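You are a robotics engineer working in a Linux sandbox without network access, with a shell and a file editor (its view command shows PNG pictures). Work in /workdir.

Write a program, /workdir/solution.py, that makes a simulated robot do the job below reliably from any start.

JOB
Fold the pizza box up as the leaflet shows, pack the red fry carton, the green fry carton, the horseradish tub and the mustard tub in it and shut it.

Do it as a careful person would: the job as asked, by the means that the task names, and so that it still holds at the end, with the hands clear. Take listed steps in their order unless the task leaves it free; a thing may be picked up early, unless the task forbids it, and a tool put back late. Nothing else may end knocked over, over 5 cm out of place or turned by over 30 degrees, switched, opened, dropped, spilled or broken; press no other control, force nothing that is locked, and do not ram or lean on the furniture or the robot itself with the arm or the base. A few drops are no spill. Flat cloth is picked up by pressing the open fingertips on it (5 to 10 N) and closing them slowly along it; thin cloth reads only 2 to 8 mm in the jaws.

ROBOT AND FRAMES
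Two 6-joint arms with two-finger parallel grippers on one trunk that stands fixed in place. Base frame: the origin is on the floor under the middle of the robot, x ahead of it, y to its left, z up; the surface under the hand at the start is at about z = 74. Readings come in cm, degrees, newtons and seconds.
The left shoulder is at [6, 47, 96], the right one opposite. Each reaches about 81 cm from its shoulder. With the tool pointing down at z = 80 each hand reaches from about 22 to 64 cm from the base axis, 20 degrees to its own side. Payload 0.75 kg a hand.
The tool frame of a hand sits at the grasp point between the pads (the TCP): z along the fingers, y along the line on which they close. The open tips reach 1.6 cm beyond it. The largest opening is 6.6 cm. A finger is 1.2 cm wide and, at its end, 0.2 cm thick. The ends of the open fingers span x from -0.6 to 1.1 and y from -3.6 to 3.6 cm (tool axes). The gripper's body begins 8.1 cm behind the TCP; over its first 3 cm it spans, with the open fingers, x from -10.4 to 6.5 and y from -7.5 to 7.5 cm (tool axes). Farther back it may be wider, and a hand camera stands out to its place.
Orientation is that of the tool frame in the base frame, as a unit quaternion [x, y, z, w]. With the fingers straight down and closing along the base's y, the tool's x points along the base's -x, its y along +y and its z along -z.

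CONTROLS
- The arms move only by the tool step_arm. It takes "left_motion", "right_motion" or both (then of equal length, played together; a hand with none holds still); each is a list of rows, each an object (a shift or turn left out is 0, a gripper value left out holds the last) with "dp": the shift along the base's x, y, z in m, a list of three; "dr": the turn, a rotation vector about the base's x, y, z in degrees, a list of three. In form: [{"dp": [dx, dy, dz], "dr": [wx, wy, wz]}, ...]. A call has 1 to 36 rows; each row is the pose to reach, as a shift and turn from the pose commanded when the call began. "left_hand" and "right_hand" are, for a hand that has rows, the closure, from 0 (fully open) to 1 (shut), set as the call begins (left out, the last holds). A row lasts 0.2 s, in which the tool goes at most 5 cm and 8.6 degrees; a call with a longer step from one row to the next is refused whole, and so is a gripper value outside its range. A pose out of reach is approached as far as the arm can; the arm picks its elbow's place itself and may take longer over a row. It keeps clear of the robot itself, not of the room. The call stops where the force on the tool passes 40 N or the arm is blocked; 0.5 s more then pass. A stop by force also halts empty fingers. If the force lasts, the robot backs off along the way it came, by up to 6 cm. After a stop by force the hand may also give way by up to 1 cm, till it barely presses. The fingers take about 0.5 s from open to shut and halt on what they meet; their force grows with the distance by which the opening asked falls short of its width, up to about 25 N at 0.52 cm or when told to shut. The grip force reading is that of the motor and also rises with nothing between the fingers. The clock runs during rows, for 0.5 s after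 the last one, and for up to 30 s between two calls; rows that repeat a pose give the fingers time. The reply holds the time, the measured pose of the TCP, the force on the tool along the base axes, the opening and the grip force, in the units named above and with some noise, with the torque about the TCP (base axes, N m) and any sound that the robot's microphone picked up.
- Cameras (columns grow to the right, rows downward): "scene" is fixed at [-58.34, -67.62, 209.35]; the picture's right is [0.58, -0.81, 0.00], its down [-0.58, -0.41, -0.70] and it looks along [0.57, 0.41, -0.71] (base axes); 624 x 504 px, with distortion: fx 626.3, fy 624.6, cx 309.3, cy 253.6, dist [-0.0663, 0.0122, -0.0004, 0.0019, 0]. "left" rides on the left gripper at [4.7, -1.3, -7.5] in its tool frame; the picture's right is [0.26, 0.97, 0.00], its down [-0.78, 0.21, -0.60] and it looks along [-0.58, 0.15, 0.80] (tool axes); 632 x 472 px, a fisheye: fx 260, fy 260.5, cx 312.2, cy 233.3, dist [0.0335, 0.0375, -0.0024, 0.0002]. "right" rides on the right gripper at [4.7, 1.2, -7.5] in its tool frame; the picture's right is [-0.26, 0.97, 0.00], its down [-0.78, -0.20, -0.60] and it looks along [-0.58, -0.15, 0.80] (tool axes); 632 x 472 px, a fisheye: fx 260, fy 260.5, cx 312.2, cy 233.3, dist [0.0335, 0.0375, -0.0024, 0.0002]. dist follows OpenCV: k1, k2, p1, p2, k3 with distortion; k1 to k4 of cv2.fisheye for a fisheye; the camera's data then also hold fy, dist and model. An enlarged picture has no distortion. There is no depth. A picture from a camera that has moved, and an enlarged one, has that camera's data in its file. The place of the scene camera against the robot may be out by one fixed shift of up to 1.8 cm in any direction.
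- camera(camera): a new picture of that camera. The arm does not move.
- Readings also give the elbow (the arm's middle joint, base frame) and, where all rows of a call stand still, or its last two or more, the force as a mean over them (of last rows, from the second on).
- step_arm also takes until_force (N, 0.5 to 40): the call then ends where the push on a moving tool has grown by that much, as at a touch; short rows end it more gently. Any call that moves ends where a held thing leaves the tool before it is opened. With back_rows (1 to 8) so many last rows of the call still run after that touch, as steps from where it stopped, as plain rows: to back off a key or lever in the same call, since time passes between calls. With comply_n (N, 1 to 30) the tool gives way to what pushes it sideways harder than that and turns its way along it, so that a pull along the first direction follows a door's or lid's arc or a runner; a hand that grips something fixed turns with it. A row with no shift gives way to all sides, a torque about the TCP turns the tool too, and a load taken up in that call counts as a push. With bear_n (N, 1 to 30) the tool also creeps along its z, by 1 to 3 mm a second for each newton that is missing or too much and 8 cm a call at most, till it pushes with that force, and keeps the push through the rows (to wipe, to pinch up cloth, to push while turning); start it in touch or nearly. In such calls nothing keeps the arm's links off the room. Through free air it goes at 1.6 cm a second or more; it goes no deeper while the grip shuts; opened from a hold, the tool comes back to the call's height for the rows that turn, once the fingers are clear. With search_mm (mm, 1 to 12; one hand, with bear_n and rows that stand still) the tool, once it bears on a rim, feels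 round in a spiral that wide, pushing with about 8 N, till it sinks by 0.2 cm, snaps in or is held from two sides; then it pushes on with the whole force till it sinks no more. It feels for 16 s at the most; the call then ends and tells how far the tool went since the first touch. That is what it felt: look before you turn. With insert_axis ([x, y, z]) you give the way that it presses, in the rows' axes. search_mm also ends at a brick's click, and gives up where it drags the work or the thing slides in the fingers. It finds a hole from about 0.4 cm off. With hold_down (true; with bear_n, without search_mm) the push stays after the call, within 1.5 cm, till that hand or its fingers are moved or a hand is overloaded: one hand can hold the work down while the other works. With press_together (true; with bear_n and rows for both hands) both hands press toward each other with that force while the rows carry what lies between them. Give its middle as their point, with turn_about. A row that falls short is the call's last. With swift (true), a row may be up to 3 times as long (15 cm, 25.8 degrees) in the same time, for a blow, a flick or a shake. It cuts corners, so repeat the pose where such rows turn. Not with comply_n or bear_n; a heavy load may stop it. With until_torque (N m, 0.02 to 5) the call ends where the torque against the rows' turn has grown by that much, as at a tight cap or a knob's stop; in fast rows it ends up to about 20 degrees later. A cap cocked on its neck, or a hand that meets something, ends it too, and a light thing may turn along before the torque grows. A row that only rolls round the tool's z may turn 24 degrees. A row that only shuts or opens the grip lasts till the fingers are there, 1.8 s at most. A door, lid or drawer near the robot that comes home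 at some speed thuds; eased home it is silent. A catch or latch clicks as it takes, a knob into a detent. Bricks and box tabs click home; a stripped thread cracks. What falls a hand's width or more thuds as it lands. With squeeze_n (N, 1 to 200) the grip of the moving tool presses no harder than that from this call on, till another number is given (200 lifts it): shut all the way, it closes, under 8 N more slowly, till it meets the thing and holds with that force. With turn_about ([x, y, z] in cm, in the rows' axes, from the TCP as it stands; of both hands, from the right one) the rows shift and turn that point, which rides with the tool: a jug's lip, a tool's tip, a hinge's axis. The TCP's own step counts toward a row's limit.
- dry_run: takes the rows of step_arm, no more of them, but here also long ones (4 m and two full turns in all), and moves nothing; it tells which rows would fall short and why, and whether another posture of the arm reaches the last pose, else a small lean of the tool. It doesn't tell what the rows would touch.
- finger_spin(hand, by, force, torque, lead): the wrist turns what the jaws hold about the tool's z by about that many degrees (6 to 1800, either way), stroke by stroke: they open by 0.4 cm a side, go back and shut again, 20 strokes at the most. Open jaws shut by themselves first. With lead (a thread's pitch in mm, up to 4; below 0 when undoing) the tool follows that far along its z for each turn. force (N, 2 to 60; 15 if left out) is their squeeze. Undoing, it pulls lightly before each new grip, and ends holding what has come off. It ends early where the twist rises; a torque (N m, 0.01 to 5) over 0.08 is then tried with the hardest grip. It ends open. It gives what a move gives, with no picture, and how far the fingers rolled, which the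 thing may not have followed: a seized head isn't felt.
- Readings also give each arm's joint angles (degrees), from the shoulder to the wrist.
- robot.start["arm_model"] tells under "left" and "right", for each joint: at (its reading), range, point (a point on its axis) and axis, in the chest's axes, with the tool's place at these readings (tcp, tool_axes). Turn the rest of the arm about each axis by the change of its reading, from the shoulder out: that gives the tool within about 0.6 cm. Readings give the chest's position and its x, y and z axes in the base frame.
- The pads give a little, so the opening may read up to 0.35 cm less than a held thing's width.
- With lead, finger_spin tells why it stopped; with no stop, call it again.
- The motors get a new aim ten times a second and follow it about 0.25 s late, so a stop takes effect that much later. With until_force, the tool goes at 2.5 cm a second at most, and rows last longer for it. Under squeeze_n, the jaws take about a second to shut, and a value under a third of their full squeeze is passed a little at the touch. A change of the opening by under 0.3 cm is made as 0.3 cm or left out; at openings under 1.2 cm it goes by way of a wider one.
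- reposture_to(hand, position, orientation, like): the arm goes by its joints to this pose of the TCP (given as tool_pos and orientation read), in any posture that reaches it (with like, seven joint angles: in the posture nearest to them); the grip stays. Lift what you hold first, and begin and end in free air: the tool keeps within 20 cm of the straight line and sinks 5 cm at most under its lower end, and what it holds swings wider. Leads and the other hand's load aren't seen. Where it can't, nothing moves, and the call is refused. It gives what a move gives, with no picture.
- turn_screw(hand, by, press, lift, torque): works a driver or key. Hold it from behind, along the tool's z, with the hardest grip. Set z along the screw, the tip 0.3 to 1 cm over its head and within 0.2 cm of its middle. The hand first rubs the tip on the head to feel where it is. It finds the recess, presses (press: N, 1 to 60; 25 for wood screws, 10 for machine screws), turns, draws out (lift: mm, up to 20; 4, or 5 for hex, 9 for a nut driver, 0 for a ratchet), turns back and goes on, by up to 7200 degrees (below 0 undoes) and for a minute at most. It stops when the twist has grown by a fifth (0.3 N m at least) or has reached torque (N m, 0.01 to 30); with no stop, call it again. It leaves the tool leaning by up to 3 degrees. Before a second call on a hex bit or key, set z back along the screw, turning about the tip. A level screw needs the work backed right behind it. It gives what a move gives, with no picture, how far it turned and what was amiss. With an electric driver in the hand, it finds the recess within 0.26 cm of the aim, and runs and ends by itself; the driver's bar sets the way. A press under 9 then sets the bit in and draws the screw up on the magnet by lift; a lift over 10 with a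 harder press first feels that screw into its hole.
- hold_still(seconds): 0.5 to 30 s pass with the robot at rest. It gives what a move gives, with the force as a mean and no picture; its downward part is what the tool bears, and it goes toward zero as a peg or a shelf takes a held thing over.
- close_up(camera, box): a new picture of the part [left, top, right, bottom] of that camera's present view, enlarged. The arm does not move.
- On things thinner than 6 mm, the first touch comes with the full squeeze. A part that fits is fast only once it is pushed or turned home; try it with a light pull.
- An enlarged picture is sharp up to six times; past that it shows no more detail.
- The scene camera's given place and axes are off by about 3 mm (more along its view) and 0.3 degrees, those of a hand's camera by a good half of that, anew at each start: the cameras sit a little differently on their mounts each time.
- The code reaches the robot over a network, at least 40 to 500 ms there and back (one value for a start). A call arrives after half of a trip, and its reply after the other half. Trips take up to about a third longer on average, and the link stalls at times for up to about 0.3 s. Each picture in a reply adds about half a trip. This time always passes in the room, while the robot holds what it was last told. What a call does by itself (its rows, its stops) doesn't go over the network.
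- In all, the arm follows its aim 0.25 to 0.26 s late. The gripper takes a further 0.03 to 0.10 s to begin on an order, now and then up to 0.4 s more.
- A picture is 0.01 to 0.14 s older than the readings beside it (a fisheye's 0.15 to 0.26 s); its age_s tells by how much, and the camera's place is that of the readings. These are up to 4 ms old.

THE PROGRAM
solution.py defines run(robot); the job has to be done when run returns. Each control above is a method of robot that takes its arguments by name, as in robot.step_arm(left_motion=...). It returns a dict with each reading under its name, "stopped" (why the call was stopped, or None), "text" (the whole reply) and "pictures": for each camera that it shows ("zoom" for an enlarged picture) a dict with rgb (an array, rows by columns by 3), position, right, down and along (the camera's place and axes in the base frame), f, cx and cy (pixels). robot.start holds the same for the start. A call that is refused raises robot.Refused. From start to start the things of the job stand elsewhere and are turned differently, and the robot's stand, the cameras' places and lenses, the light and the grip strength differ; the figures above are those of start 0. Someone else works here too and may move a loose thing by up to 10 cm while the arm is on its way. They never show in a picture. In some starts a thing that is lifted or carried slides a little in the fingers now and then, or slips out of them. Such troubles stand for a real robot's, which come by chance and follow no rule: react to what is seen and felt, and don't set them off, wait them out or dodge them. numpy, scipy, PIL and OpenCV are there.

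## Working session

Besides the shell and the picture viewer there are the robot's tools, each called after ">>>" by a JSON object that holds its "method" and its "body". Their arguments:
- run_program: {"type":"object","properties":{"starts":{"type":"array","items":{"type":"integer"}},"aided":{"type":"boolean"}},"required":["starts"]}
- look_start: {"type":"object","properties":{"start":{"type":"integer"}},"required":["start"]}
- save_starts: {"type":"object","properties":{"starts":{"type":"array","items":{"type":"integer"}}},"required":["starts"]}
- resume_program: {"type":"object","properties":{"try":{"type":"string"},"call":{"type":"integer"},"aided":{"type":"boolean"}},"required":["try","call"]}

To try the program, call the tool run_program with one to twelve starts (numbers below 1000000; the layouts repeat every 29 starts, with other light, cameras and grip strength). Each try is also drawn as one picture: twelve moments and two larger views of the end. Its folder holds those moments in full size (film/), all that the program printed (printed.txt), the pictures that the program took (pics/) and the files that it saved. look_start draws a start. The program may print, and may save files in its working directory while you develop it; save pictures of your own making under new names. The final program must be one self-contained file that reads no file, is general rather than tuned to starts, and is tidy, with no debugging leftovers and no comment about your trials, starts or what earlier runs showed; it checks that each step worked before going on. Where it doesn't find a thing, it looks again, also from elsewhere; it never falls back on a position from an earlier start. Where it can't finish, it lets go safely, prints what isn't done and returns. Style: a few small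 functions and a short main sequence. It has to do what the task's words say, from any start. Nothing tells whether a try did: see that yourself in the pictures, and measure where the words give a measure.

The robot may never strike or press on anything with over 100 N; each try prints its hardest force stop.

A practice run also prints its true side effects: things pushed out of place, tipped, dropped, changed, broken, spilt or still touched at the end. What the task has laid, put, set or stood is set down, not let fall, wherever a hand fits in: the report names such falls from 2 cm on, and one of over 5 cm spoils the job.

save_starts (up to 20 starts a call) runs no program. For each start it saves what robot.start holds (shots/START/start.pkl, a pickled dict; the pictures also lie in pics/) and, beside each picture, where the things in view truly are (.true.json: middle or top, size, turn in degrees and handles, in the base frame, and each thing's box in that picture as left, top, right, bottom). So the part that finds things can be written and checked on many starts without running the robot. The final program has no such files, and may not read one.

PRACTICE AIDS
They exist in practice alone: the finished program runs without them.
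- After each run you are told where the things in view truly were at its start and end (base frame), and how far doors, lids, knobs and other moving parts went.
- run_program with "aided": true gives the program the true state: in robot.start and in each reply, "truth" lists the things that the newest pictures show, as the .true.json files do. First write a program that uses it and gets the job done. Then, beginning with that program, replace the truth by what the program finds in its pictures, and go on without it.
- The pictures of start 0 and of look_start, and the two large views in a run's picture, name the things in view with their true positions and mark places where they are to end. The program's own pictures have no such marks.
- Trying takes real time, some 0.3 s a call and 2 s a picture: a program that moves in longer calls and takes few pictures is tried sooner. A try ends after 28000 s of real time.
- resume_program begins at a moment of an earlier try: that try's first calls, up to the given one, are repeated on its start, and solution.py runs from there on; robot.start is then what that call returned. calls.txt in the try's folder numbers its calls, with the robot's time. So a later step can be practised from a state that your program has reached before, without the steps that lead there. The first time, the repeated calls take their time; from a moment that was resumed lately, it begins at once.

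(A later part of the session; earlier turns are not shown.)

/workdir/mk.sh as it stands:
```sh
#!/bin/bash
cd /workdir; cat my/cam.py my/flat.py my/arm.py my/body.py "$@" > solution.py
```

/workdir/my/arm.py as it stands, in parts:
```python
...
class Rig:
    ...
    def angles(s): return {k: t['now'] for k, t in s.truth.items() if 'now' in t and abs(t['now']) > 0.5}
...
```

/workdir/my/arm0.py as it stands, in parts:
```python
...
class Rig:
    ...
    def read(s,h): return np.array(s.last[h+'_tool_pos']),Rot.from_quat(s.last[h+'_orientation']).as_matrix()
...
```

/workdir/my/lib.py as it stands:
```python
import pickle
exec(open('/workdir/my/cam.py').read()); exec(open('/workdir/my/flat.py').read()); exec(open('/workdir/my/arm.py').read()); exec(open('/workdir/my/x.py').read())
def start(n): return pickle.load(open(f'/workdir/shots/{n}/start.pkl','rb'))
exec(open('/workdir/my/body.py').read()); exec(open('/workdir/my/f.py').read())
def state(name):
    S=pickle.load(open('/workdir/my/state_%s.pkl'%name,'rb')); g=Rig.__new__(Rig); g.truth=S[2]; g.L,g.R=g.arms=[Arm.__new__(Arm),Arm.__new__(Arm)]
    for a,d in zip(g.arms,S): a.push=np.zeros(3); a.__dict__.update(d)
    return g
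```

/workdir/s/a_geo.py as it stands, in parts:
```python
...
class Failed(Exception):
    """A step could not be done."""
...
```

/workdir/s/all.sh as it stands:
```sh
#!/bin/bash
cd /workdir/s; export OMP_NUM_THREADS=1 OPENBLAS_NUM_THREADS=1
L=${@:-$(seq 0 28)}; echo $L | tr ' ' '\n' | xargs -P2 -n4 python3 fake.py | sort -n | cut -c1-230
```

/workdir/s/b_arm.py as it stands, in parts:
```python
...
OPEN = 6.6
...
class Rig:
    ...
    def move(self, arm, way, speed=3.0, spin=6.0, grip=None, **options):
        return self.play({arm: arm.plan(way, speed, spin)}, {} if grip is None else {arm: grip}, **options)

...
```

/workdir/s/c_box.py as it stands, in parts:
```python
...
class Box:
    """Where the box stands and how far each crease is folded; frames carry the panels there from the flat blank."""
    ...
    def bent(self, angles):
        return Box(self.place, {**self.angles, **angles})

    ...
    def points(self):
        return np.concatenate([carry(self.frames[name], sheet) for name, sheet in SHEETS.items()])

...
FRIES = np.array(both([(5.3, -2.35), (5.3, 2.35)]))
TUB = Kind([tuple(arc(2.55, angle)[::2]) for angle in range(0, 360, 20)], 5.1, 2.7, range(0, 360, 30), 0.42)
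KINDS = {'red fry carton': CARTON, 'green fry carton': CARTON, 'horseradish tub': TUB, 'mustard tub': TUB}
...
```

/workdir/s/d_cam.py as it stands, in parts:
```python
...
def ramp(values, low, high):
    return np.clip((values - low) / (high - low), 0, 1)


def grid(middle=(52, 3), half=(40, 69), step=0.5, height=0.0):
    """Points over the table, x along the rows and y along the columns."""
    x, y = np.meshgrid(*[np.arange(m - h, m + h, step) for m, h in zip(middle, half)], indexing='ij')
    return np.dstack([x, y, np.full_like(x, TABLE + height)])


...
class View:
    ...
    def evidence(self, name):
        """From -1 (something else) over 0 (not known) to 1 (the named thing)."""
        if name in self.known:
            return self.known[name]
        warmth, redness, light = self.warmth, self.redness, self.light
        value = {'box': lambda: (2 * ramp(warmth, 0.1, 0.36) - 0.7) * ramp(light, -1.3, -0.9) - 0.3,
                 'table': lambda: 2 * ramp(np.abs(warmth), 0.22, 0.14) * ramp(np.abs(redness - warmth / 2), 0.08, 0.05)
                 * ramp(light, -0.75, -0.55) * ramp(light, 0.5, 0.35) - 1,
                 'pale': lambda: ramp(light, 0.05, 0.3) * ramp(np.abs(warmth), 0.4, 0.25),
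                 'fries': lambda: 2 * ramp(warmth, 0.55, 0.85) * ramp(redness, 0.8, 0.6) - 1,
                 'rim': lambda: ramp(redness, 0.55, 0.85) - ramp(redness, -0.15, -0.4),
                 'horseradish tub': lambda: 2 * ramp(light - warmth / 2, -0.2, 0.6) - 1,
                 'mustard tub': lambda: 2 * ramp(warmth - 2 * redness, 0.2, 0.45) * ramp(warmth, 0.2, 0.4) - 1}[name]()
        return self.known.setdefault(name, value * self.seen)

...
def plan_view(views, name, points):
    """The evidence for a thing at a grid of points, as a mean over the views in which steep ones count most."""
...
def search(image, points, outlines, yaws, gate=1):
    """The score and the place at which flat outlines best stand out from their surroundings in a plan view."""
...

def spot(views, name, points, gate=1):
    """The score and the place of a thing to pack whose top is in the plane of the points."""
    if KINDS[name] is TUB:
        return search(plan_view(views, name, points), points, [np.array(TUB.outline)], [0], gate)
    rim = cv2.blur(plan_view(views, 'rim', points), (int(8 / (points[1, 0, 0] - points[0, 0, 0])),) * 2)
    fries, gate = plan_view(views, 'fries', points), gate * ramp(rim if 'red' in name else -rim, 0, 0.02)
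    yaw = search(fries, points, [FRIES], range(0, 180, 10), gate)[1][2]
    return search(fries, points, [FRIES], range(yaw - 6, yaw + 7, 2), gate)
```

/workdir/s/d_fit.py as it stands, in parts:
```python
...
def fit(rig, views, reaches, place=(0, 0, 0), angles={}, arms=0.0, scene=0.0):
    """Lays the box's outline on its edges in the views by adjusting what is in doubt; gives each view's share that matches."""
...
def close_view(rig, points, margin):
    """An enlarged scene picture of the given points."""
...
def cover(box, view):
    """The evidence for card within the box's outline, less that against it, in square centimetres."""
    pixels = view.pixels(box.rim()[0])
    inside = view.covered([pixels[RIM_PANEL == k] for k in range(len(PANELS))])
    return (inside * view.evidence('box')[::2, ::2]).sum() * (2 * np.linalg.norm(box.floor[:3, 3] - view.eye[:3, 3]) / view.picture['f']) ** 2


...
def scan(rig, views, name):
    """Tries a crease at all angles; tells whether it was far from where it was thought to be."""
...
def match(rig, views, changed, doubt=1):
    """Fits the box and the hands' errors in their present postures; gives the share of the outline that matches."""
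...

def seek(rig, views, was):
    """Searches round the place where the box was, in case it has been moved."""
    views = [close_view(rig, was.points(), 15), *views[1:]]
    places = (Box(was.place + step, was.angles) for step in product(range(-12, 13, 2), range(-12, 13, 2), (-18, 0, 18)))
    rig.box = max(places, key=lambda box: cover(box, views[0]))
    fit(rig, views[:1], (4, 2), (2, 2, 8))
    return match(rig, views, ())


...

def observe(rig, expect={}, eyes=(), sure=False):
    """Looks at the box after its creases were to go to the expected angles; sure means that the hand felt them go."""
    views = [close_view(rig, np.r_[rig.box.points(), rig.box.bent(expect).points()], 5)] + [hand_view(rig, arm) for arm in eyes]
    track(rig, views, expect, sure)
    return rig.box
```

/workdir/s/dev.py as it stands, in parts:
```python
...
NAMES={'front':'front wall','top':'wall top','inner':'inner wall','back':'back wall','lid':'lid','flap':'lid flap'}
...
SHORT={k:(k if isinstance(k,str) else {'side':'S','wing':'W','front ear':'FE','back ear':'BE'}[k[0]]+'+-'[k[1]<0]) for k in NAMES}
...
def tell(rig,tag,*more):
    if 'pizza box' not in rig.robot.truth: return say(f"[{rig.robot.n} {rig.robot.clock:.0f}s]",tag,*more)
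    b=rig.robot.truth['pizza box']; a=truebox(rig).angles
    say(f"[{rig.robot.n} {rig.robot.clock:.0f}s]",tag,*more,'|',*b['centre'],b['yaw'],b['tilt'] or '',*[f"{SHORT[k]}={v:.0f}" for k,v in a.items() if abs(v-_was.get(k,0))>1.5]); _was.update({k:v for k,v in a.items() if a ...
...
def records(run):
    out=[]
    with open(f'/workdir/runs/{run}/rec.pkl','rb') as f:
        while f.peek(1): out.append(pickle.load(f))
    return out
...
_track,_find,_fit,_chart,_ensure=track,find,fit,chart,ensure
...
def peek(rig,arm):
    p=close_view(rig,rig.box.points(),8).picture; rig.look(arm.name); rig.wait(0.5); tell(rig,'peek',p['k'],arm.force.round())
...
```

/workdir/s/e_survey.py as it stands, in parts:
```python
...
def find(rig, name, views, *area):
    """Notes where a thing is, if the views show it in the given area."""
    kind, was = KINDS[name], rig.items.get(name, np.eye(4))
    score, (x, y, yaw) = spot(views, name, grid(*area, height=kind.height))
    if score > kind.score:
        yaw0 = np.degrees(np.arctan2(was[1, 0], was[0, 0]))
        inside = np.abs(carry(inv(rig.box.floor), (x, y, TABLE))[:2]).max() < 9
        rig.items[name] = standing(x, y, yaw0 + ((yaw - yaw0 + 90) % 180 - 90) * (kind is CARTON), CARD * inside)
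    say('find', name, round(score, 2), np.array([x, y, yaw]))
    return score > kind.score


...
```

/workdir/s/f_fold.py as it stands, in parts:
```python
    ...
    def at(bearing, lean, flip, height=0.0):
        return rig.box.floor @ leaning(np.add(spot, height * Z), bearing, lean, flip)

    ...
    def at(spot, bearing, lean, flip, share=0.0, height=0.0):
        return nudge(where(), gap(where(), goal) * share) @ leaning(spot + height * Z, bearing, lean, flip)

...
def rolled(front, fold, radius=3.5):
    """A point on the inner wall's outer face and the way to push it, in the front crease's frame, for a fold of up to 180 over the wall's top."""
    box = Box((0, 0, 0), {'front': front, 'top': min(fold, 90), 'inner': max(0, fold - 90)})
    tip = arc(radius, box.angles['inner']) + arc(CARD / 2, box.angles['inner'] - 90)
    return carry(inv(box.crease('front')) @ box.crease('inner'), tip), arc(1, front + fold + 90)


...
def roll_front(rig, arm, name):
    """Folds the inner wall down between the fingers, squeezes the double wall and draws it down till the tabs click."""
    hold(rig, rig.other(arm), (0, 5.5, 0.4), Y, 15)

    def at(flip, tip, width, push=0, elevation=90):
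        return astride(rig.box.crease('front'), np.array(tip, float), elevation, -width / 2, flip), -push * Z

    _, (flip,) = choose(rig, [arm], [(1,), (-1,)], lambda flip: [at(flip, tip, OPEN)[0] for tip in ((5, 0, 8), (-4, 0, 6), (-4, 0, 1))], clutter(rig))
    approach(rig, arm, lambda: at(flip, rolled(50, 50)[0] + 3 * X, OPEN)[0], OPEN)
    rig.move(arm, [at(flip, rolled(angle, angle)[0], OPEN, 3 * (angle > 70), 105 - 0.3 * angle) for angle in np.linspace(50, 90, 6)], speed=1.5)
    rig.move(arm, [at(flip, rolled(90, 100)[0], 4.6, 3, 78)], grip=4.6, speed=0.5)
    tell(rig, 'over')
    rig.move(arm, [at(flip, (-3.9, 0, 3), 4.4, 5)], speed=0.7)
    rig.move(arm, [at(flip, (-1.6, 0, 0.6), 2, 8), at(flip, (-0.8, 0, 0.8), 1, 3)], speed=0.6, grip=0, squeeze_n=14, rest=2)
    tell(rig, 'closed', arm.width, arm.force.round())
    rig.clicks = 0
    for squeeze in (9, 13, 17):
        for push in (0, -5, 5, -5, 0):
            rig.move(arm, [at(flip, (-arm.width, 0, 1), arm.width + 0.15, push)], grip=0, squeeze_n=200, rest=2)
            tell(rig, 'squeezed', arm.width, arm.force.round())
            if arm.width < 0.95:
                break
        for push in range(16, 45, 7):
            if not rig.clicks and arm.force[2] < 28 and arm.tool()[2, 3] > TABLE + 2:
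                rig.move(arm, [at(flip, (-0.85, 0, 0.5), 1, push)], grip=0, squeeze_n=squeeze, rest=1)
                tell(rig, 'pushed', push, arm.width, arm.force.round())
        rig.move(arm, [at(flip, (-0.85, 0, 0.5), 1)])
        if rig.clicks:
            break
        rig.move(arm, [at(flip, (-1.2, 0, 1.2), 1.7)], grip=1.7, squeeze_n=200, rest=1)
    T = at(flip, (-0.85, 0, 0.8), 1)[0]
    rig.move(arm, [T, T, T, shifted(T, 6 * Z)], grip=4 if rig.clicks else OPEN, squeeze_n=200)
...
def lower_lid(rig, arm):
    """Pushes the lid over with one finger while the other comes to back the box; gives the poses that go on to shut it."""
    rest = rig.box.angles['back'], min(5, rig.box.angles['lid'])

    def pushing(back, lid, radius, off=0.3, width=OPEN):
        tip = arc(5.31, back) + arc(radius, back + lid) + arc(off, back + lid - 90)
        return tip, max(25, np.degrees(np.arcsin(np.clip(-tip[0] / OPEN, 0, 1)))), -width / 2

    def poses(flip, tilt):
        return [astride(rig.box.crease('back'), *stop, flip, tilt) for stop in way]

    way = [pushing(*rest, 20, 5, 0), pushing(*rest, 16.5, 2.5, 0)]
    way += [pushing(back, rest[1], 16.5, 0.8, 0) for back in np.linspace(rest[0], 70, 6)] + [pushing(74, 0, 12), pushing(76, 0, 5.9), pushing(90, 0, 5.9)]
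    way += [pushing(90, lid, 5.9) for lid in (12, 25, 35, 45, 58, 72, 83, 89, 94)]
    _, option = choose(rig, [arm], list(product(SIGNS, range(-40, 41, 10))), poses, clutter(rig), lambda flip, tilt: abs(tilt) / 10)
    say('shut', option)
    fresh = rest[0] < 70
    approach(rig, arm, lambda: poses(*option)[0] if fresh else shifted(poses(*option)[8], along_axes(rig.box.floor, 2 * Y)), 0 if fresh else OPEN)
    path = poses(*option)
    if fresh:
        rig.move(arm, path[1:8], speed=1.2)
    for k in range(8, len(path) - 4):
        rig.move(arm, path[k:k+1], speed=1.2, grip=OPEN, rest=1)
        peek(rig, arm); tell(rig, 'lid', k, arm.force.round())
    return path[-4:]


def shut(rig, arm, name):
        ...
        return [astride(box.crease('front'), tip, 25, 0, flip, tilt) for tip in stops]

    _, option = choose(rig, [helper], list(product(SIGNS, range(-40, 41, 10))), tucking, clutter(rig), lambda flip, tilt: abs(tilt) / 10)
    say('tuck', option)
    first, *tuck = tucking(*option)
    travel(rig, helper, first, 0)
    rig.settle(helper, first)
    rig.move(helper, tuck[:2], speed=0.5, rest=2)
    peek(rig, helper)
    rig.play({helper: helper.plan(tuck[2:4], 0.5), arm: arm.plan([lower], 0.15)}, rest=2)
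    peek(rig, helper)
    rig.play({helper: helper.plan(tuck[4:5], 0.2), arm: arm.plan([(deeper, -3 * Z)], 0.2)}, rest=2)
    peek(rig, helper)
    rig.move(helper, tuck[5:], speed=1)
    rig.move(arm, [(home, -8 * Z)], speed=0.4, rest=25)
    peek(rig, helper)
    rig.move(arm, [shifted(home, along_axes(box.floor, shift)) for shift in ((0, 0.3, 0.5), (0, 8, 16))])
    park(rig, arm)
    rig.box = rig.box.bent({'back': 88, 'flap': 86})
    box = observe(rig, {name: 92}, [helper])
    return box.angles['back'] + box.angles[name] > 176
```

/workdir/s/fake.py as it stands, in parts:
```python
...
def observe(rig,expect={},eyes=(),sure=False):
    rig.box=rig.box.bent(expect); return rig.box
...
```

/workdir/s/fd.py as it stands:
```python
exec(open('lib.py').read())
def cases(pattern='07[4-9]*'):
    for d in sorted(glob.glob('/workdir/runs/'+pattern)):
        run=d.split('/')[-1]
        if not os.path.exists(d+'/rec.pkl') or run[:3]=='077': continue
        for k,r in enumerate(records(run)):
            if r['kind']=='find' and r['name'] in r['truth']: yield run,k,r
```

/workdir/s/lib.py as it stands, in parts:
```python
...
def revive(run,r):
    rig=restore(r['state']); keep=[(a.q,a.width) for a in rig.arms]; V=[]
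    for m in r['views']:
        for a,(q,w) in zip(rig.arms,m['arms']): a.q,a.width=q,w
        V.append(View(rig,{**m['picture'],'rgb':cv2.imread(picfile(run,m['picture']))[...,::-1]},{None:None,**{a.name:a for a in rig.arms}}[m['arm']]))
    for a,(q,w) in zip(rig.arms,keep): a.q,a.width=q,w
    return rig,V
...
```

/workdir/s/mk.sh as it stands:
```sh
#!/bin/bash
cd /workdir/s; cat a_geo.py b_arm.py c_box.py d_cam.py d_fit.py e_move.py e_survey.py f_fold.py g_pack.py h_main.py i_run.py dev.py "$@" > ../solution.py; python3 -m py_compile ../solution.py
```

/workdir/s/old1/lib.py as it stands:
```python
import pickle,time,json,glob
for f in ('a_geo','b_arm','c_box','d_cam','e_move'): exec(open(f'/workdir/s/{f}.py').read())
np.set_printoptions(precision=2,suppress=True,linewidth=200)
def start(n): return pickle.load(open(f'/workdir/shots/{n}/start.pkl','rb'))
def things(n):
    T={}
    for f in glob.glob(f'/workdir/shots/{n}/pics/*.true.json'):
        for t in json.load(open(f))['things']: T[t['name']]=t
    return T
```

```bash
cd /workdir/s; python3 - <<'E'
import re
s=open('f_fold.py').read()
s=s.replace("""    for k in range(8, len(path) - 4):
        rig.move(arm, path[k:k+1], speed=1.2, grip=OPEN, rest=1)
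        peek(rig, arm); tell(rig, 'lid', k, arm.force.round())
""","""    for stop in path[8:-4]:
        rig.move(arm, [stop], speed=1.2, grip=OPEN, rest=1)
    tell(rig, 'lid', arm.force.round())
""")
s=s.replace("    peek(rig, helper)\n","    tell(rig, 'tucking', helper.force.round())\n")
s=s.replace("""    rig.box = rig.box.bent({'back': 88, 'flap': 86})
    box = observe(rig, {name: 92}, [helper])
""","""    rig.box = rig.box.bent({'flap': 86})
    box = observe(rig, {'back': 88, name: 93}, [helper])
""")
s=s.replace("""    rig.move(arm, [at(flip, rolled(angle, angle)[0], OPEN, 3 * (angle > 70), 105 - 0.3 * angle) for angle in np.linspace(50, 90, 6)], speed=1.5)
    rig.move(arm, [at(flip, rolled(90, 100)[0], 4.6, 3, 78)], grip=4.6, speed=0.5)
    tell(rig, 'over')
    rig.move(arm, [at(flip, (-3.9, 0, 3), 4.4, 5)], speed=0.7)
    rig.move(arm, [at(flip, (-1.6, 0, 0.6), 2, 8), at(flip, (-0.8, 0, 0.8), 1, 3)], speed=0.6, grip=0, squeeze_n=14, rest=2)
    tell(rig, 'closed', arm.width, arm.force.round())
    rig.clicks = 0
    for squeeze in (9, 13, 17):
""","""    folded = (rig.move(arm, [at(flip, rolled(a, a)[0], OPEN, 3 * (a > 70), 105 - 0.3 * a) for a in np.linspace(50, 90, 6)], speed=1.5)
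              and rig.move(arm, [at(flip, rolled(90, 100)[0], 4.6, 3, 78)], grip=4.6, speed=0.5)
              and rig.move(arm, [at(flip, (-3.9, 0, 3), 4.4, 5)], speed=0.7)
              and rig.move(arm, [at(flip, (-1.6, 0, 0.6), 2, 8), at(flip, (-0.8, 0, 0.8), 1, 3)], speed=0.6, grip=0, squeeze_n=14, rest=2))
    tell(rig, 'closed', arm.width, arm.force.round())
    rig.clicks = 0
    for squeeze in (9, 13, 17):
        if not folded or arm.width < 0.5:
            raise Failed('the inner wall would not fold down between the fingers')
""")
s=s.replace("if not rig.clicks and arm.force[2] < 28 and","if not rig.clicks and arm.width > 0.5 and arm.force[2] < 28 and")
open('f_fold.py','w').write(s)

s=open('d_cam.py').read()
s=s.replace("'horseradish tub': lambda: 2 * ramp(light - warmth / 2, -0.2, 0.6) - 1,","'horseradish tub': lambda: 2.5 * np.clip(light - warmth / 2, -1, 1),")
s=s.replace('''def spot(views, name, points, gate=1):
    """The score and the place of a thing to pack whose top is in the plane of the points."""
    if KINDS[name] is TUB:
        return search(plan_view(views, name, points), points, [np.array(TUB.outline)], [0], gate)
    rim = cv2.blur(plan_view(views, 'rim', points), (int(8 / (points[1, 0, 0] - points[0, 0, 0])),) * 2)
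    fries, gate = plan_view(views, 'fries', points), gate * ramp(rim if 'red' in name else -rim, 0, 0.02)
''','''def discs(image, step):
    """How well a disc of a tub's size stands out at each point of a plan view, by its face and by its rim."""
    half = int(4.55 / step)
    offsets = np.mgrid[-half:half + 1, -half:half + 1] * step
    radius = np.hypot(*offsets) + 1e-6
    face, beyond = (ramp(edge - radius, -step / 2, step / 2) for edge in (2.55, 4.05))
    ring, rim = beyond - face, np.exp(-((radius - 2.55) / 0.3) ** 2)
    slopes = np.array(np.gradient(cv2.GaussianBlur(image, (0, 0), 0.2 / step), step))
    slopes /= np.maximum(np.hypot(*slopes), 0.5)
    rimmed = -sum(cv2.filter2D(slope, -1, rim * offset / radius) for slope, offset in zip(slopes, offsets)) / rim.sum()
    return rimmed / 2 + cv2.filter2D(image, -1, face / face.sum() - ring / ring.sum()) / 4


def spot(views, name, points):
    """The score and the place of a thing to pack whose top is in the plane of the points."""
    step = points[1, 0, 0] - points[0, 0, 0]
    if KINDS[name] is TUB:
        scores = discs(plan_view(views, name, points), step)
        return scores.max(), (*points.reshape(-1, 3)[scores.argmax(), :2], 0)
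    rim = cv2.blur(plan_view(views, 'rim', points), (int(8 / step),) * 2)
    fries, gate = plan_view(views, 'fries', points), ramp(rim if 'red' in name else -rim, 0, 0.02)
''')
open('d_cam.py','w').write(s)
s=open('c_box.py').read()
s=s.replace("range(0, 360, 30), 0.42)","range(0, 360, 30), 0.55)")
open('c_box.py','w').write(s)
s=open('e_survey.py').read()
s=s.replace('''    if score > kind.score:
        yaw0''','''    found = score > kind.score * (1 if len(views) == 1 else 1.27)
    if found:
        yaw0''').replace("    return score > kind.score\n","    return found\n")
open('e_survey.py','w').write(s)
E
cat > t4.py <<'E'
exec(open('fd.py').read())
R={}
for run,k,r in cases('076*'):
    if 'tub' not in r['name'] or not r['fresh'] or len(r['views'])>6: continue
    rig,V=revive(run,r); kind=KINDS[r['name']]
    sc,p=spot(V,r['name'],grid(*r['area'],height=kind.height)); t=r['truth'][r['name']]['centre']
    e=np.hypot(p[0]-t[0],p[1]-t[1]); ok=sc>kind.score*(1 if len(V)==1 else 1.27)
    R.setdefault((r['name'][:4],len(V),e<1.2,ok),[]).append(round(float(sc),2))
for k,v in sorted(R.items()): print(k,len(v),sorted(v)[:6])
E
python3 t4.py; grep -c "seen off" /workdir/runs/076*/res.txt; grep "seen off" /workdir/runs/076_start13/res.txt | cut -c1-120 | head -30
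```

```text
('hors', 1, np.False_, np.False_) 1 [0.39]
('hors', 1, np.True_, np.False_) 1 [0.5]
('hors', 1, np.True_, np.True_) 27 [0.7, 0.73, 0.73, 0.74, 0.74, 0.74]
('hors', 2, np.False_, np.False_) 1 [0.38]
('hors', 2, np.True_, np.False_) 1 [0.57]
('hors', 2, np.True_, np.True_) 11 [0.73, 0.73, 0.74, 0.75, 0.75, 0.75]
('hors', 4, np.False_, np.False_) 1 [0.68]
('hors', 4, np.True_, np.True_) 11 [0.82, 0.83, 0.83, 0.84, 0.84, 0.84]
('must', 1, np.True_, np.True_) 20 [0.59, 0.61, 0.66, 0.79, 0.82, 0.83]
/workdir/runs/076_start0/res.txt:4
/workdir/runs/076_start1/res.txt:67
/workdir/runs/076_start13/res.txt:48
/workdir/runs/076_start17/res.txt:63
/workdir/runs/076_start19/res.txt:26
/workdir/runs/076_start3/res.txt:22
/workdir/runs/076_start6/res.txt:1
/workdir/runs/076_start8/res.txt:11
  seen off 47 [0.49 0.27 0.2 ] 0.88
  seen off 53 [0.49 0.27 0.21] 0.88
  seen off 61 [ 0.44  0.23 -0.61] 0.91
  seen off 66 [ 0.45  0.24 -0.62] 0.90
  seen off 72 [ 0.45  0.22 -0.61] 0.89
  seen off 78 [0.5  0.24 0.17] 0.90
  seen off 82 [0.5  0.24 0.17] 0.89
  seen off 89 [0.5  0.25 0.19] 0.91
  seen off 100 [ 0.47  0.3  -0.  ] 0.91
  seen off 112 [ 0.43  0.23 -0.07] 0.89 FE+ 0/-29 BE+ 0/-29
  seen off 115 [ 0.43  0.24 -0.09] 0.91 BE+ -20/-29
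  seen off 120 [ 0.53  0.23 -0.1 ] 0.93
  seen off 127 [ 0.43  0.24 -0.03] 0.83
  seen off 137 [ 0.54  0.2  -0.4 ] 0.84
  seen off 141 [ 0.52  0.21 -0.38] 0.80
  seen off 152 [ 0.45  0.31 -0.11] 0.85
  seen off 165 [0.52 0.23 0.22] 0.75 FE- 0/-15 BE- 0/-15
  seen off 168 [0.51 0.21 0.24] 0.79
  seen off 173 [0.46 0.28 0.23] 0.76
  seen off 181 [ 0.48  0.23 -0.59] 0.68
  seen off 192 [ 0.49  0.27 -0.46] 0.79
  seen off 196 [ 0.51  0.19 -0.48] 0.70
  seen off 207 [ 0.47  0.24 -0.51] 0.77
  seen off 211 [ 0.43  0.23 -0.47] 0.63
  seen off 222 [ 0.47  0.27 -0.5 ] 0.66
  seen off 229 [ 0.49  0.32 -0.49] 0.72 top 36/43 inner 23/15
  seen off 254 [ 0.57 -2.98 -0.5 ] 0.59 front 7/48 top 63/52 inner 3/21
  seen off 263 [ 0.58 -2.96 -0.52] 0.54 front 7/48 inner 3/21
  seen off 270 [ 0.58 -2.96 -0.5 ] 0.59
  seen off 275 [ 0.58 -2.96 -0.49] 0.59
```

```bash
cd /workdir/s; cat > t5.py <<'E'
exec(open('lib.py').read())
import os
def truth_of(r):
    t=r['truth']; b=t.get('pizza box')
    return b and Box((*b['centre'][:2],b['yaw']),{**r['state']['box'][1],**r['expect'],**{k:t[v]['now'] for k,v in NAMES.items() if v in t}})
def diff(box,t,r):
    d=box.place-t.place; d[2]=(d[2]+180)%360-180
    return d,[f"{SHORT[n]} {v:.0f}/{t.angles[n]:.0f}" for n,v in box.angles.items() if NAMES[n] in r['truth'] and abs(v-t.angles[n])>12]
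for run in sys.argv[1:]:
    R=[r for r in records(run) if r['kind']=='track']; n=0
    for k,r in enumerate(R):
        t=truth_of(r)
        if not t: continue
        rig,V=revive(run,r); close_view=lambda *a: V[0]
        e=dict(r['expect'])
        if e.get('lid')==92: e={'back':88,'lid':93}
        rig.box=rig.box.bent(e); s0=match(rig,V,e)
        d,bad=diff(rig.box,t,r)
        if s0>.66 and not bad and np.abs(d[:2]).max()<1: continue
        rig,V=revive(run,r); t0=time.time(); s=_track(rig,V,e,r['sure']); d,bad=diff(rig.box,t,r)
        print(run[4:],k,r['state']['n'],{SHORT[a]:b for a,b in e.items()} or '','%.2f>%.2f'%(s0,s),d,*bad,'%.0fs'%(time.time()-t0)); n+=1
        if n>7: break
E
python3 - <<'E'
s=open('/workdir/s/d_fit.py').read()
a=s.index('def seek('); b=s.index('def observe(')
s=s[:a]+'''def seek(rig, views, was, loose):
    """Searches round the place where the box was, in case it has been moved, and tries its loose creases anew."""
    views = [close_view(rig, was.points(), 15), *views[1:]]
    places = (Box(was.place + step, was.angles) for step in product(range(-12, 13, 2), range(-12, 13, 2), (-18, 0, 18)))
    rig.box = max(places, key=lambda box: cover(box, views[0]))
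    fit(rig, views[:1], (4, 2), (2, 2, 8))
    match(rig, views, loose)
    return match(rig, views, [name for name in loose if scan(rig, views, name)])


def track(rig, views, expect, sure):
    rig.box = was = rig.box.bent(expect)
    share = match(rig, views, expect)
    if not sure and any([scan(rig, views, name) for name in expect]):
        share = match(rig, views, expect)
    if share < 0.63:
        near, errors = rig.box, [arm.error for arm in rig.arms]
        loose = [name for name in ('front', 'top', 'inner', 'back', 'lid', 'flap') if name in expect or 10 < was.angles[name] < 80]
        found = seek(rig, views, was, loose)
        if found > share + 0.07:
            return found
        rig.box, (rig.arms[0].error, rig.arms[1].error) = near, errors
    return share


'''+s[b:]
open('/workdir/s/d_fit.py','w').write(s)
E
export OMP_NUM_THREADS=1; (python3 t5.py 076_start13 076_start6 076_start0 076_start19 > /tmp/a.txt 2>&1 &  python3 t5.py 076_start1 076_start3 076_start8 076_start17 > /tmp/b.txt 2>&1; wait); cat /tmp/a.txt /tmp/b.txt | cut -c1-170
```

```text
Still running in the background as job /tmp/bash_jobs.1000/3fc746bbf3b1 (pid 11582).
```

```bash
cat /tmp/a.txt /tmp/b.txt | cut -c1-170; ps aux | grep t5 | head -3
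```

```text
start13 9 111 {'S+': 88} 0.89>0.89 [ 0.43  0.23 -0.07] FE+ 0/-29 BE+ 0/-29 2s
start13 16 164 {'S-': 88} 0.75>0.75 [0.52 0.23 0.22] FE- 0/-15 BE- 0/-15 2s
start13 23 210  0.63>0.63 [ 0.43  0.23 -0.47] 6s
start13 24 221 {'inner': 14} 0.66>0.66 [ 0.47  0.27 -0.5 ] 2s
start13 27 253 {'front': 60, 'top': 55, 'inner': 55} 0.36>0.76 [ 0.46 -0.01 -0.53] top 74/52 inner 0/21 11s
start13 28 261  0.54>0.54 [ 0.58 -2.96 -0.52] front 7/48 inner 3/21 7s
start13 29 268  0.59>0.59 [ 0.58 -2.96 -0.5 ] 8s
start13 30 273  0.59>0.59 [ 0.58 -2.96 -0.49] 8s
start6 9 110 {'S+': 88} 0.91>0.91 [-0.12  0.17 -0.2 ] FE+ 0/-22 BE+ 0/-22 2s
start0 9 126 {'S+': 88} 0.63>0.63 [ 0.25 -0.02 -0.34] FE+ 0/-22 BE+ 0/-22 2s
start0 18 192 {'S-': 88} 0.91>0.91 [ 0.28 -0.11 -0.29] FE- 0/-19 BE- 0/-19 2s
start0 69 608 {'back': 90, 'lid': 67} 0.53>0.53 [ 0.28 -0.2  -0.24] back 88/6 lid 68/134 W+ 97/165 BE+ 96/113 W- 98/165 BE- 91/113 8s
start0 70 624 {'back': 88, 'lid': 93} 0.60>0.75 [ 0.3  -0.15  0.05] flap 86/63 4s
start19 9 122 {'S+': 88} 0.85>0.85 [0.07 0.27 0.52] FE+ 0/-22 BE+ 0/-22 1s
start19 13 147  0.87>0.87 [0.12 0.23 0.38] S- 0/14 1s
start19 14 151  0.86>0.86 [0.11 0.27 0.39] S- 0/14 1s
start19 63 616 {'back': 90, 'lid': 67} 0.69>0.69 [ 0.18  0.05 -0.09] back 87/7 lid 68/134 W+ 98/166 BE+ 96/111 W- 95/166 BE- 96/111 2s
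start19 64 628 {'back': 88, 'lid': 93} 0.73>0.82 [ 0.09  0.44 -0.14] flap 89/64 5s
start19 65 632  0.50>0.50 [ 0.13  0.44 -0.21] flap 87/64 7s
start19 66 640  0.55>0.55 [ 0.14  0.35 -0.29] back 89/25 lid -5/85 flap 87/64 7s
start19 67 647 {'back': 90, 'lid': 67} 0.69>0.69 [ 0.23 -0.4  -0.12] back 86/13 lid 70/130 W+ 98/167 BE+ 96/111 W- 95/167 BE- 96/111 2s
agent    11608  0.0  0.0   4320  2600 ?        S    12:37   0:00 grep t5
```

```bash
pkill -f t5.py; cd /workdir/s; timeout 570 ./all.sh 2>&1 | cut -c1-150
```

```text
0 edge 22.5 FAILED ("Failed('the inner wall would not fold down between the fingers')", [('roll_front', 230)]) ['-- 83 roll_front inner'] ['red24', 'g
1 edge 27.5 FAILED ("Failed('the inner wall would not fold down between the fingers')", [('roll_front', 230)]) ['-- 76 roll_front inner'] ['red8'] cpu
2 edge 18.5 FAILED ("Failed('the inner wall would not fold down between the fingers')", [('roll_front', 230)]) ['-- 82 roll_front inner'] ['red34', 'g
3 edge 23.5 FAILED ("Failed('the inner wall would not fold down between the fingers')", [('roll_front', 230)]) ['-- 72 roll_front inner'] ['red23'] cp
4 edge 22.5 FAILED ("Failed('the inner wall would not fold down between the fingers')", [('roll_front', 230)]) ['-- 64 roll_front inner'] [] cpu 9
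5 edge 27.5 FAILED ("Failed('the inner wall would not fold down between the fingers')", [('roll_front', 230)]) ['-- 71 roll_front inner'] ['hor4'] cpu
6 edge 22.5 FAILED ("Failed('the inner wall would not fold down between the fingers')", [('roll_front', 230)]) ['-- 76 roll_front inner'] ['red22'] cp
7 edge 27.5 FAILED ("Failed('the inner wall would not fold down between the fingers')", [('roll_front', 230)]) ['-- 71 roll_front inner'] ['red3'] cpu
8 edge 27.5 FAILED ("Failed('the inner wall would not fold down between the fingers')", [('roll_front', 230)]) ['-- 75 roll_front inner'] ['red17'] cp
9 edge 27.5 FAILED ("Failed('the inner wall would not fold down between the fingers')", [('roll_front', 230)]) ['-- 71 roll_front inner'] ['red3'] cpu
10 edge 27.5 FAILED ("Failed('the inner wall would not fold down between the fingers')", [('roll_front', 230)]) ['-- 66 roll_front inner'] [] cpu 6
11 edge 22.5 FAILED ("Failed('the inner wall would not fold down between the fingers')", [('roll_front', 230)]) ['-- 71 roll_front inner'] ['red4'] cp
12 edge 18.5 FAILED ("Failed('the inner wall would not fold down between the fingers')", [('roll_front', 230)]) ['-- 83 roll_front inner'] ['red11', '
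13 edge 32.5 FAILED ("Failed('the inner wall would not fold down between the fingers')", [('roll_front', 230)]) ['-- 71 roll_front inner'] ['red12'] c
14 edge 22.5 FAILED ("Failed('the inner wall would not fold down between the fingers')", [('roll_front', 230)]) ['-- 71 roll_front inner'] ['red11'] c
15 edge 27.5 FAILED ("Failed('the inner wall would not fold down between the fingers')", [('roll_front', 230)]) ['-- 74 roll_front inner'] ['red1'] cp
16 edge 27.5 FAILED ("Failed('the inner wall would not fold down between the fingers')", [('roll_front', 230)]) ['-- 77 roll_front inner'] ['red13'] c
17 edge 27.5 FAILED ("Failed('the inner wall would not fold down between the fingers')", [('roll_front', 230)]) ['-- 69 roll_front inner'] [] cpu 10
18 edge 27.5 FAILED ("Failed('the inner wall would not fold down between the fingers')", [('roll_front', 230)]) ['-- 76 roll_front inner'] ['red7'] cp
19 edge 32.5 FAILED ("Failed('the inner wall would not fold down between the fingers')", [('roll_front', 230)]) ['-- 84 roll_front inner'] ['red6', 'h
20 edge 28.5 FAILED ("Failed('the inner wall would not fold down between the fingers')", [('roll_front', 230)]) ['-- 76 roll_front inner'] ['red7'] cp
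21 edge 27.5 FAILED ("Failed('the inner wall would not fold down between the fingers')", [('roll_front', 230)]) ['-- 73 roll_front inner'] ['red4'] cp
22 edge 22.5 FAILED ('clear_away', 'green fry carton') ['-- 8 clear_away green fry carton'] ['red13', 'gre1'] cpu 3
23 edge 22.5 FAILED ("Failed('the inner wall would not fold down between the fingers')", [('roll_front', 230)]) ['-- 83 roll_front inner'] ['red25', '
24 edge 22.5 FAILED ("Failed('the inner wall would not fold down between the fingers')", [('roll_front', 230)]) ['-- 74 roll_front inner'] ['red3'] cp
25 edge 22.5 FAILED ("Failed('the inner wall would not fold down between the fingers')", [('roll_front', 230)]) ['-- 76 roll_front inner'] ['red15'] c
26 edge 27.5 FAILED ("Failed('the inner wall would not fold down between the fingers')", [('roll_front', 230)]) ['-- 82 roll_front inner'] ['red17', '
27 edge 27.5 FAILED ("Failed('the inner wall would not fold down between the fingers')", [('roll_front', 230)]) ['-- 71 roll_front inner'] ['red4'] cp
28 edge 27.5 FAILED ("Failed('the inner wall would not fold down between the fingers')", [('roll_front', 230)]) ['-- 76 roll_front inner'] ['red12'] c
```

```bash
cd /workdir/s; cat fake.py
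```

```text
"""Offline stand-in: perfect arm, box that does what is expected."""
exec(open('/workdir/s/lib.py').read())
import traceback
class Fake:
    class Refused(Exception): pass
    def __init__(s,n): s.start=start(n); s.clock=0; s.rig=None; s.n=0; s.truth={}
    def reply(s):
        r={'stopped':None,'text':'click','clock':s.clock}; s.n+=1
        for a in s.rig.arms:
            q=np.zeros(7); q[JOINTS]=a.goal; r[a.name+'_joint angles']=q; r[a.name+'_wrist_force']=[0,0,0]; r[a.name+'_finger_gap']=a.width
        return r
    def step_arm(s,**k):
        for a in s.rig.arms:
            if a.name+'_hand' in k: a.width={11:5.9,10:5.05}.get(k.get('squeeze_n'),OPEN*(1-k[a.name+'_hand']))
            if k.get(a.name+'_hand')==1: a.width=max(a.width,0.7 if sys._getframe(3).f_code.co_name=='crimp' else 0.2)
            if sys._getframe(3).f_code.co_name=='fold_ear' and a.width>5: a.width=0.2
            rows=k.get(a.name+'_motion')
            if rows: n=len(rows)
        s.clock+=0.2*n+0.8; return s.reply()
    def hold_still(s,seconds): s.clock+=seconds; return s.reply()
    def reposture_to(s,**k): return s.reply()
def slipped(*a): return np.zeros(3)
def observe(rig,expect={},eyes=(),sure=False):
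    rig.box=rig.box.bent(expect); return rig.box
def locate(*a): pass
def tell(rig,tag,*a):
    if tag in ('TROUBLE','NOT DONE'): raise Stop(a)
class Stop(Exception): pass
def save(*a): pass
LOG=[]
def say(*a):
    LOG.append(' '.join(map(str,a)))
Rig.note=_note
_choose=choose
def choose(rig,arms,options,poses,things,cost=lambda *o:0,alone=False):
    try: return _choose(rig,arms,options,poses,things,cost,alone)
    except Failed:
        R=[(a,trial(a,poses(*o))) for a,o in product(arms,options)]; R=[(a,r) for a,r in R if r is not None]
        if not R:
            k=max(next((k for k in range(1,len(P)+1) if trial(a,P[:k]) is None)) for a,P in ((a,poses(*o)) for a,o in product(arms,options)))
            raise Failed(f'no reach (pose {k-1})')
        raise Failed('no room: %d reach, things %.1f, with other arm %.1f'%(len(R),*[max(min(room(rig,a,q,things,OPEN,FINGERS,al) for q in r) for a,r in R) for al in (True,False)]))
def prepared(n):
    f=Fake(n); rig=Rig(f); f.rig=rig; T=things(n); b=T['pizza box']; f.truth=T
    rig.box=Box((*b['centre'][:2],b['yaw']))
    for name in KINDS: rig.items[name]=trueitem(rig,name)
    fn=f'/tmp/chart{n}.pkl'
    if not os.path.exists(fn):
        rig.arms[0].error,rig.arms[1].error,rig.scene_error=pickle.load(open('/tmp/cal.pkl','rb'))[n]
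        V=[View(rig,rig.scene)]+[View(rig,f.start['pictures'][a.name],a) for a in rig.arms]; _chart(rig,V)
        pickle.dump((rig.edge,rig.fixed,rig.barred),open(fn,'wb'))
    rig.edge,rig.fixed,rig.barred=pickle.load(open(fn,'rb'))
    for a in rig.arms: a.error=np.zeros(15)
    for a in rig.arms: park(rig,a)
    return rig
def where(e): return [(x.name,x.lineno) for x in traceback.extract_tb(e.__traceback__) if x.name not in ('<module>','ensure','job','work')]
def survey(rig): pass
def peek(*a): pass
def work(rig):
    global Rig
    keep=Rig; Rig=lambda robot: rig
    try: job(rig.robot)
    finally: Rig=keep
if __name__=='__main__':
  for n in map(int,[a for a in sys.argv[1:] if a!='-v']):
    t=time.time(); LOG.clear(); rig=prepared(n)
    try: work(rig); out=f'ok {rig.robot.clock:.0f}s {rig.robot.n} calls'
    except Stop as e: out=f'FAILED {e} {[l for l in LOG if l[:2]=="--"][-1:]}'
    if '-v' in sys.argv: print('\n'.join(LOG))
    print(n,'edge',rig.edge,out,[l[5:8]+('!' if l.endswith('False') else '%.0f'%np.linalg.norm(np.diff(np.array(re.findall(r'-?[\d.]+',l),float).reshape(2,2),axis=0))) for l in LOG if l[:4]=='room'],'cpu',round(time.time()-t),flush=True)
```

```bash
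cd /workdir/s; sed -i "s/0.7 if sys._getframe(3).f_code.co_name=='crimp' else 0.2/0.8 if sys._getframe(3).f_code.co_name in ('crimp','roll_front') else 0.2/" fake.py; python3 fake.py 22 -v | cut -c1-200; cat plan.py; python3 plan.py 22
```

```text
-- 2 clear_away red fry carton
room red fry carton [ 39.4 -33.1] [ 52.4 -34.1]
transfer red fry carton (0, 0, 0, 1) [ 49.4  -33.88  81.55]
-- 8 clear_away green fry carton
room green fry carton [ 59.8 -27.6] [ 58.8 -27.6]
slide right (array([0. , 0. , 2.4]), 210, 20, -1)
22 edge 22.5 FAILED ('clear_away', 'green fry carton') ['-- 8 clear_away green fry carton'] ['red13', 'gre1'] cpu 3
import sys
argv=sys.argv[1:]; sys.argv=['x']; __name__='m'
exec(open('/workdir/s/fake.py').read())
def plan(rig,n,extra=[]):
    s=3.2; im=np.full((int(82*s),int(140*s),3),255,np.uint8)
    P=lambda p:(int((70-p[1])*s),int((92-p[0])*s))
    def dots(pts,c,r=1):
        for p in pts: cv2.circle(im,P(p),r,c,-1)
    dots(rig.barred,(225,225,225),2); dots(rig.fixed,(120,120,120))
    for pts,c in extra: dots(pts,c)
    for name,p in PANELS.items(): cv2.polylines(im,[np.array([P(q) for q in carry(rig.box.frames[name],np.c_[p[3],np.zeros(len(p[3]))])])],True,(40,90,140),1)
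    for name,c in zip(KINDS,((0,0,255),(0,160,0),(200,0,200),(0,200,220))): dots(carry(rig.items[name],TOPS[name]),c,2)
    for a in rig.arms:
        for r in (27,58): cv2.circle(im,P(a.shoulder),int(r*s),(255,150,0),1)
    cv2.putText(im,str(n),(5,15),0,.5,(0,0,0)); cv2.rectangle(im,(0,0),im.shape[1::-1],(0,0,0))
    return im
if argv:
    ims=[]
    for n in map(int,argv):
        rig=prepared(n); ims.append(plan(rig,n,[(work_area(rig,*stations(rig))[::3],(180,230,255))]))
    show(ims,3)Traceback (most recent call last):
  File "/workdir/s/plan.py", line 20, in <module>
    rig=prepared(n); ims.append(plan(rig,n,[(work_area(rig,*stations(rig))[::3],(180,230,255))]))
                                             ~~~~~~~~~^^^^^^^^^^^^^^^^^^^^
TypeError: work_area() takes 1 positional argument but 3 were given
```

```bash
cd /workdir/s; sed -i 's/work_area(rig,\*stations(rig))/work_area(rig)/' plan.py; sed -i "s/    if tag in ('TROUBLE','NOT DONE'): raise Stop(a)/    if tag=='TROUBLE' or tag=='NOT DONE' and (a[0]!='clear_away' or LOG.count('again')>2): raise Stop(a)\n    if tag=='NOT DONE': LOG.append('again')/" fake.py; python3 fake.py 22 -v | cut -c1-200 | grep -v "^hold" | head -40;  python3 plan.py 22 11 14
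```

```text
-- 2 clear_away red fry carton
room red fry carton [ 39.4 -33.1] [ 52.4 -34.1]
transfer red fry carton (0, 0, 0, 1) [ 49.4  -33.88  81.55]
-- 8 clear_away green fry carton
room green fry carton [ 59.8 -27.6] [ 58.8 -27.6]
slide right (array([0. , 0. , 2.4]), 210, 20, -1)
again
room green fry carton [ 58.8 -27.6] [ 29.8 -34.6]
transfer green fry carton (0, 0, 0, 1) [ 37.32 -32.86  81.55]
-- 18 clear_away horseradish tub
-- 18 clear_away mustard tub
-- 18 raise_side ('side', -1)
slide right (array([ 0. , -4. ,  0.4]), 210, 15, -1)
slide left (array([ 0. , 27. ,  0.4]), 45, 0, 1)
slide right (array([ 0. , -4. ,  0.4]), 0, 0, 1)
slide left (array([ 0. , 27. ,  0.4]), 30, 0, 1)
panel ('side', -1) (3, -1, 5)
-- 41 raise_side ('side', 1)
panel ('side', 1) (-7, -1, -5)
-- 56 fold_ear ('front ear', -1)
-- 67 fold_ear ('front ear', 1)
-- 74 raise_front front
sweep (-1, 0)
-- 85 roll_front inner
-- 93 push_ear ('back ear', -1)
ear (150, 20, -1)
-- 101 push_ear ('back ear', 1)
ear (90, 30, -1)
-- 106 raise_lid back
lid pry (0, 1, 0)
lid sweep (1, 0)
-- 118 fold_wing ('wing', -1)
bend ('wing', -1) (-1, 10, -4.6)
crimp ('wing', -1) (-1, 5)
-- 133 fold_wing ('wing', 1)
bend ('wing', 1) (-1, 20, 4.6)
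crimp ('wing', 1) (1, 25)
-- 145 fold_flap flap
bend flap (-1, 70, 0)
-- 154 pack red fry carton
```

View /workdir/my/a.png

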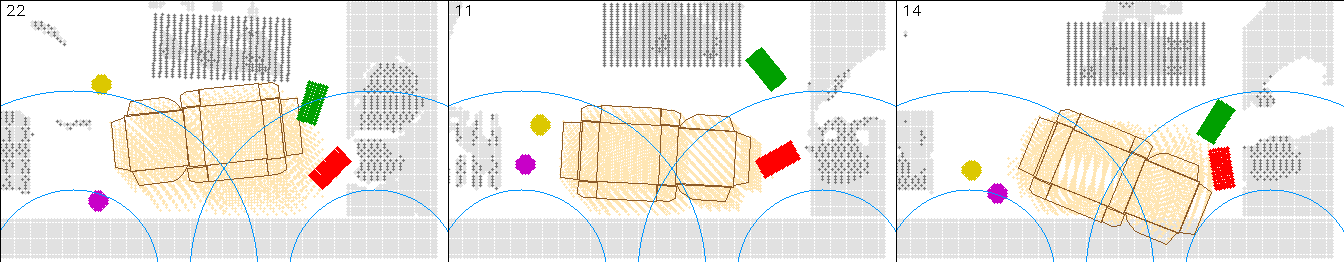

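```bash
cd /workdir/s; ./mk.sh; sed -i 's/xargs -P2/xargs -P${P:-2}/' all.sh; (P=1 nice -n 19 ./all.sh > /tmp/all.txt 2>&1 &)
```

```text
(no output)
```

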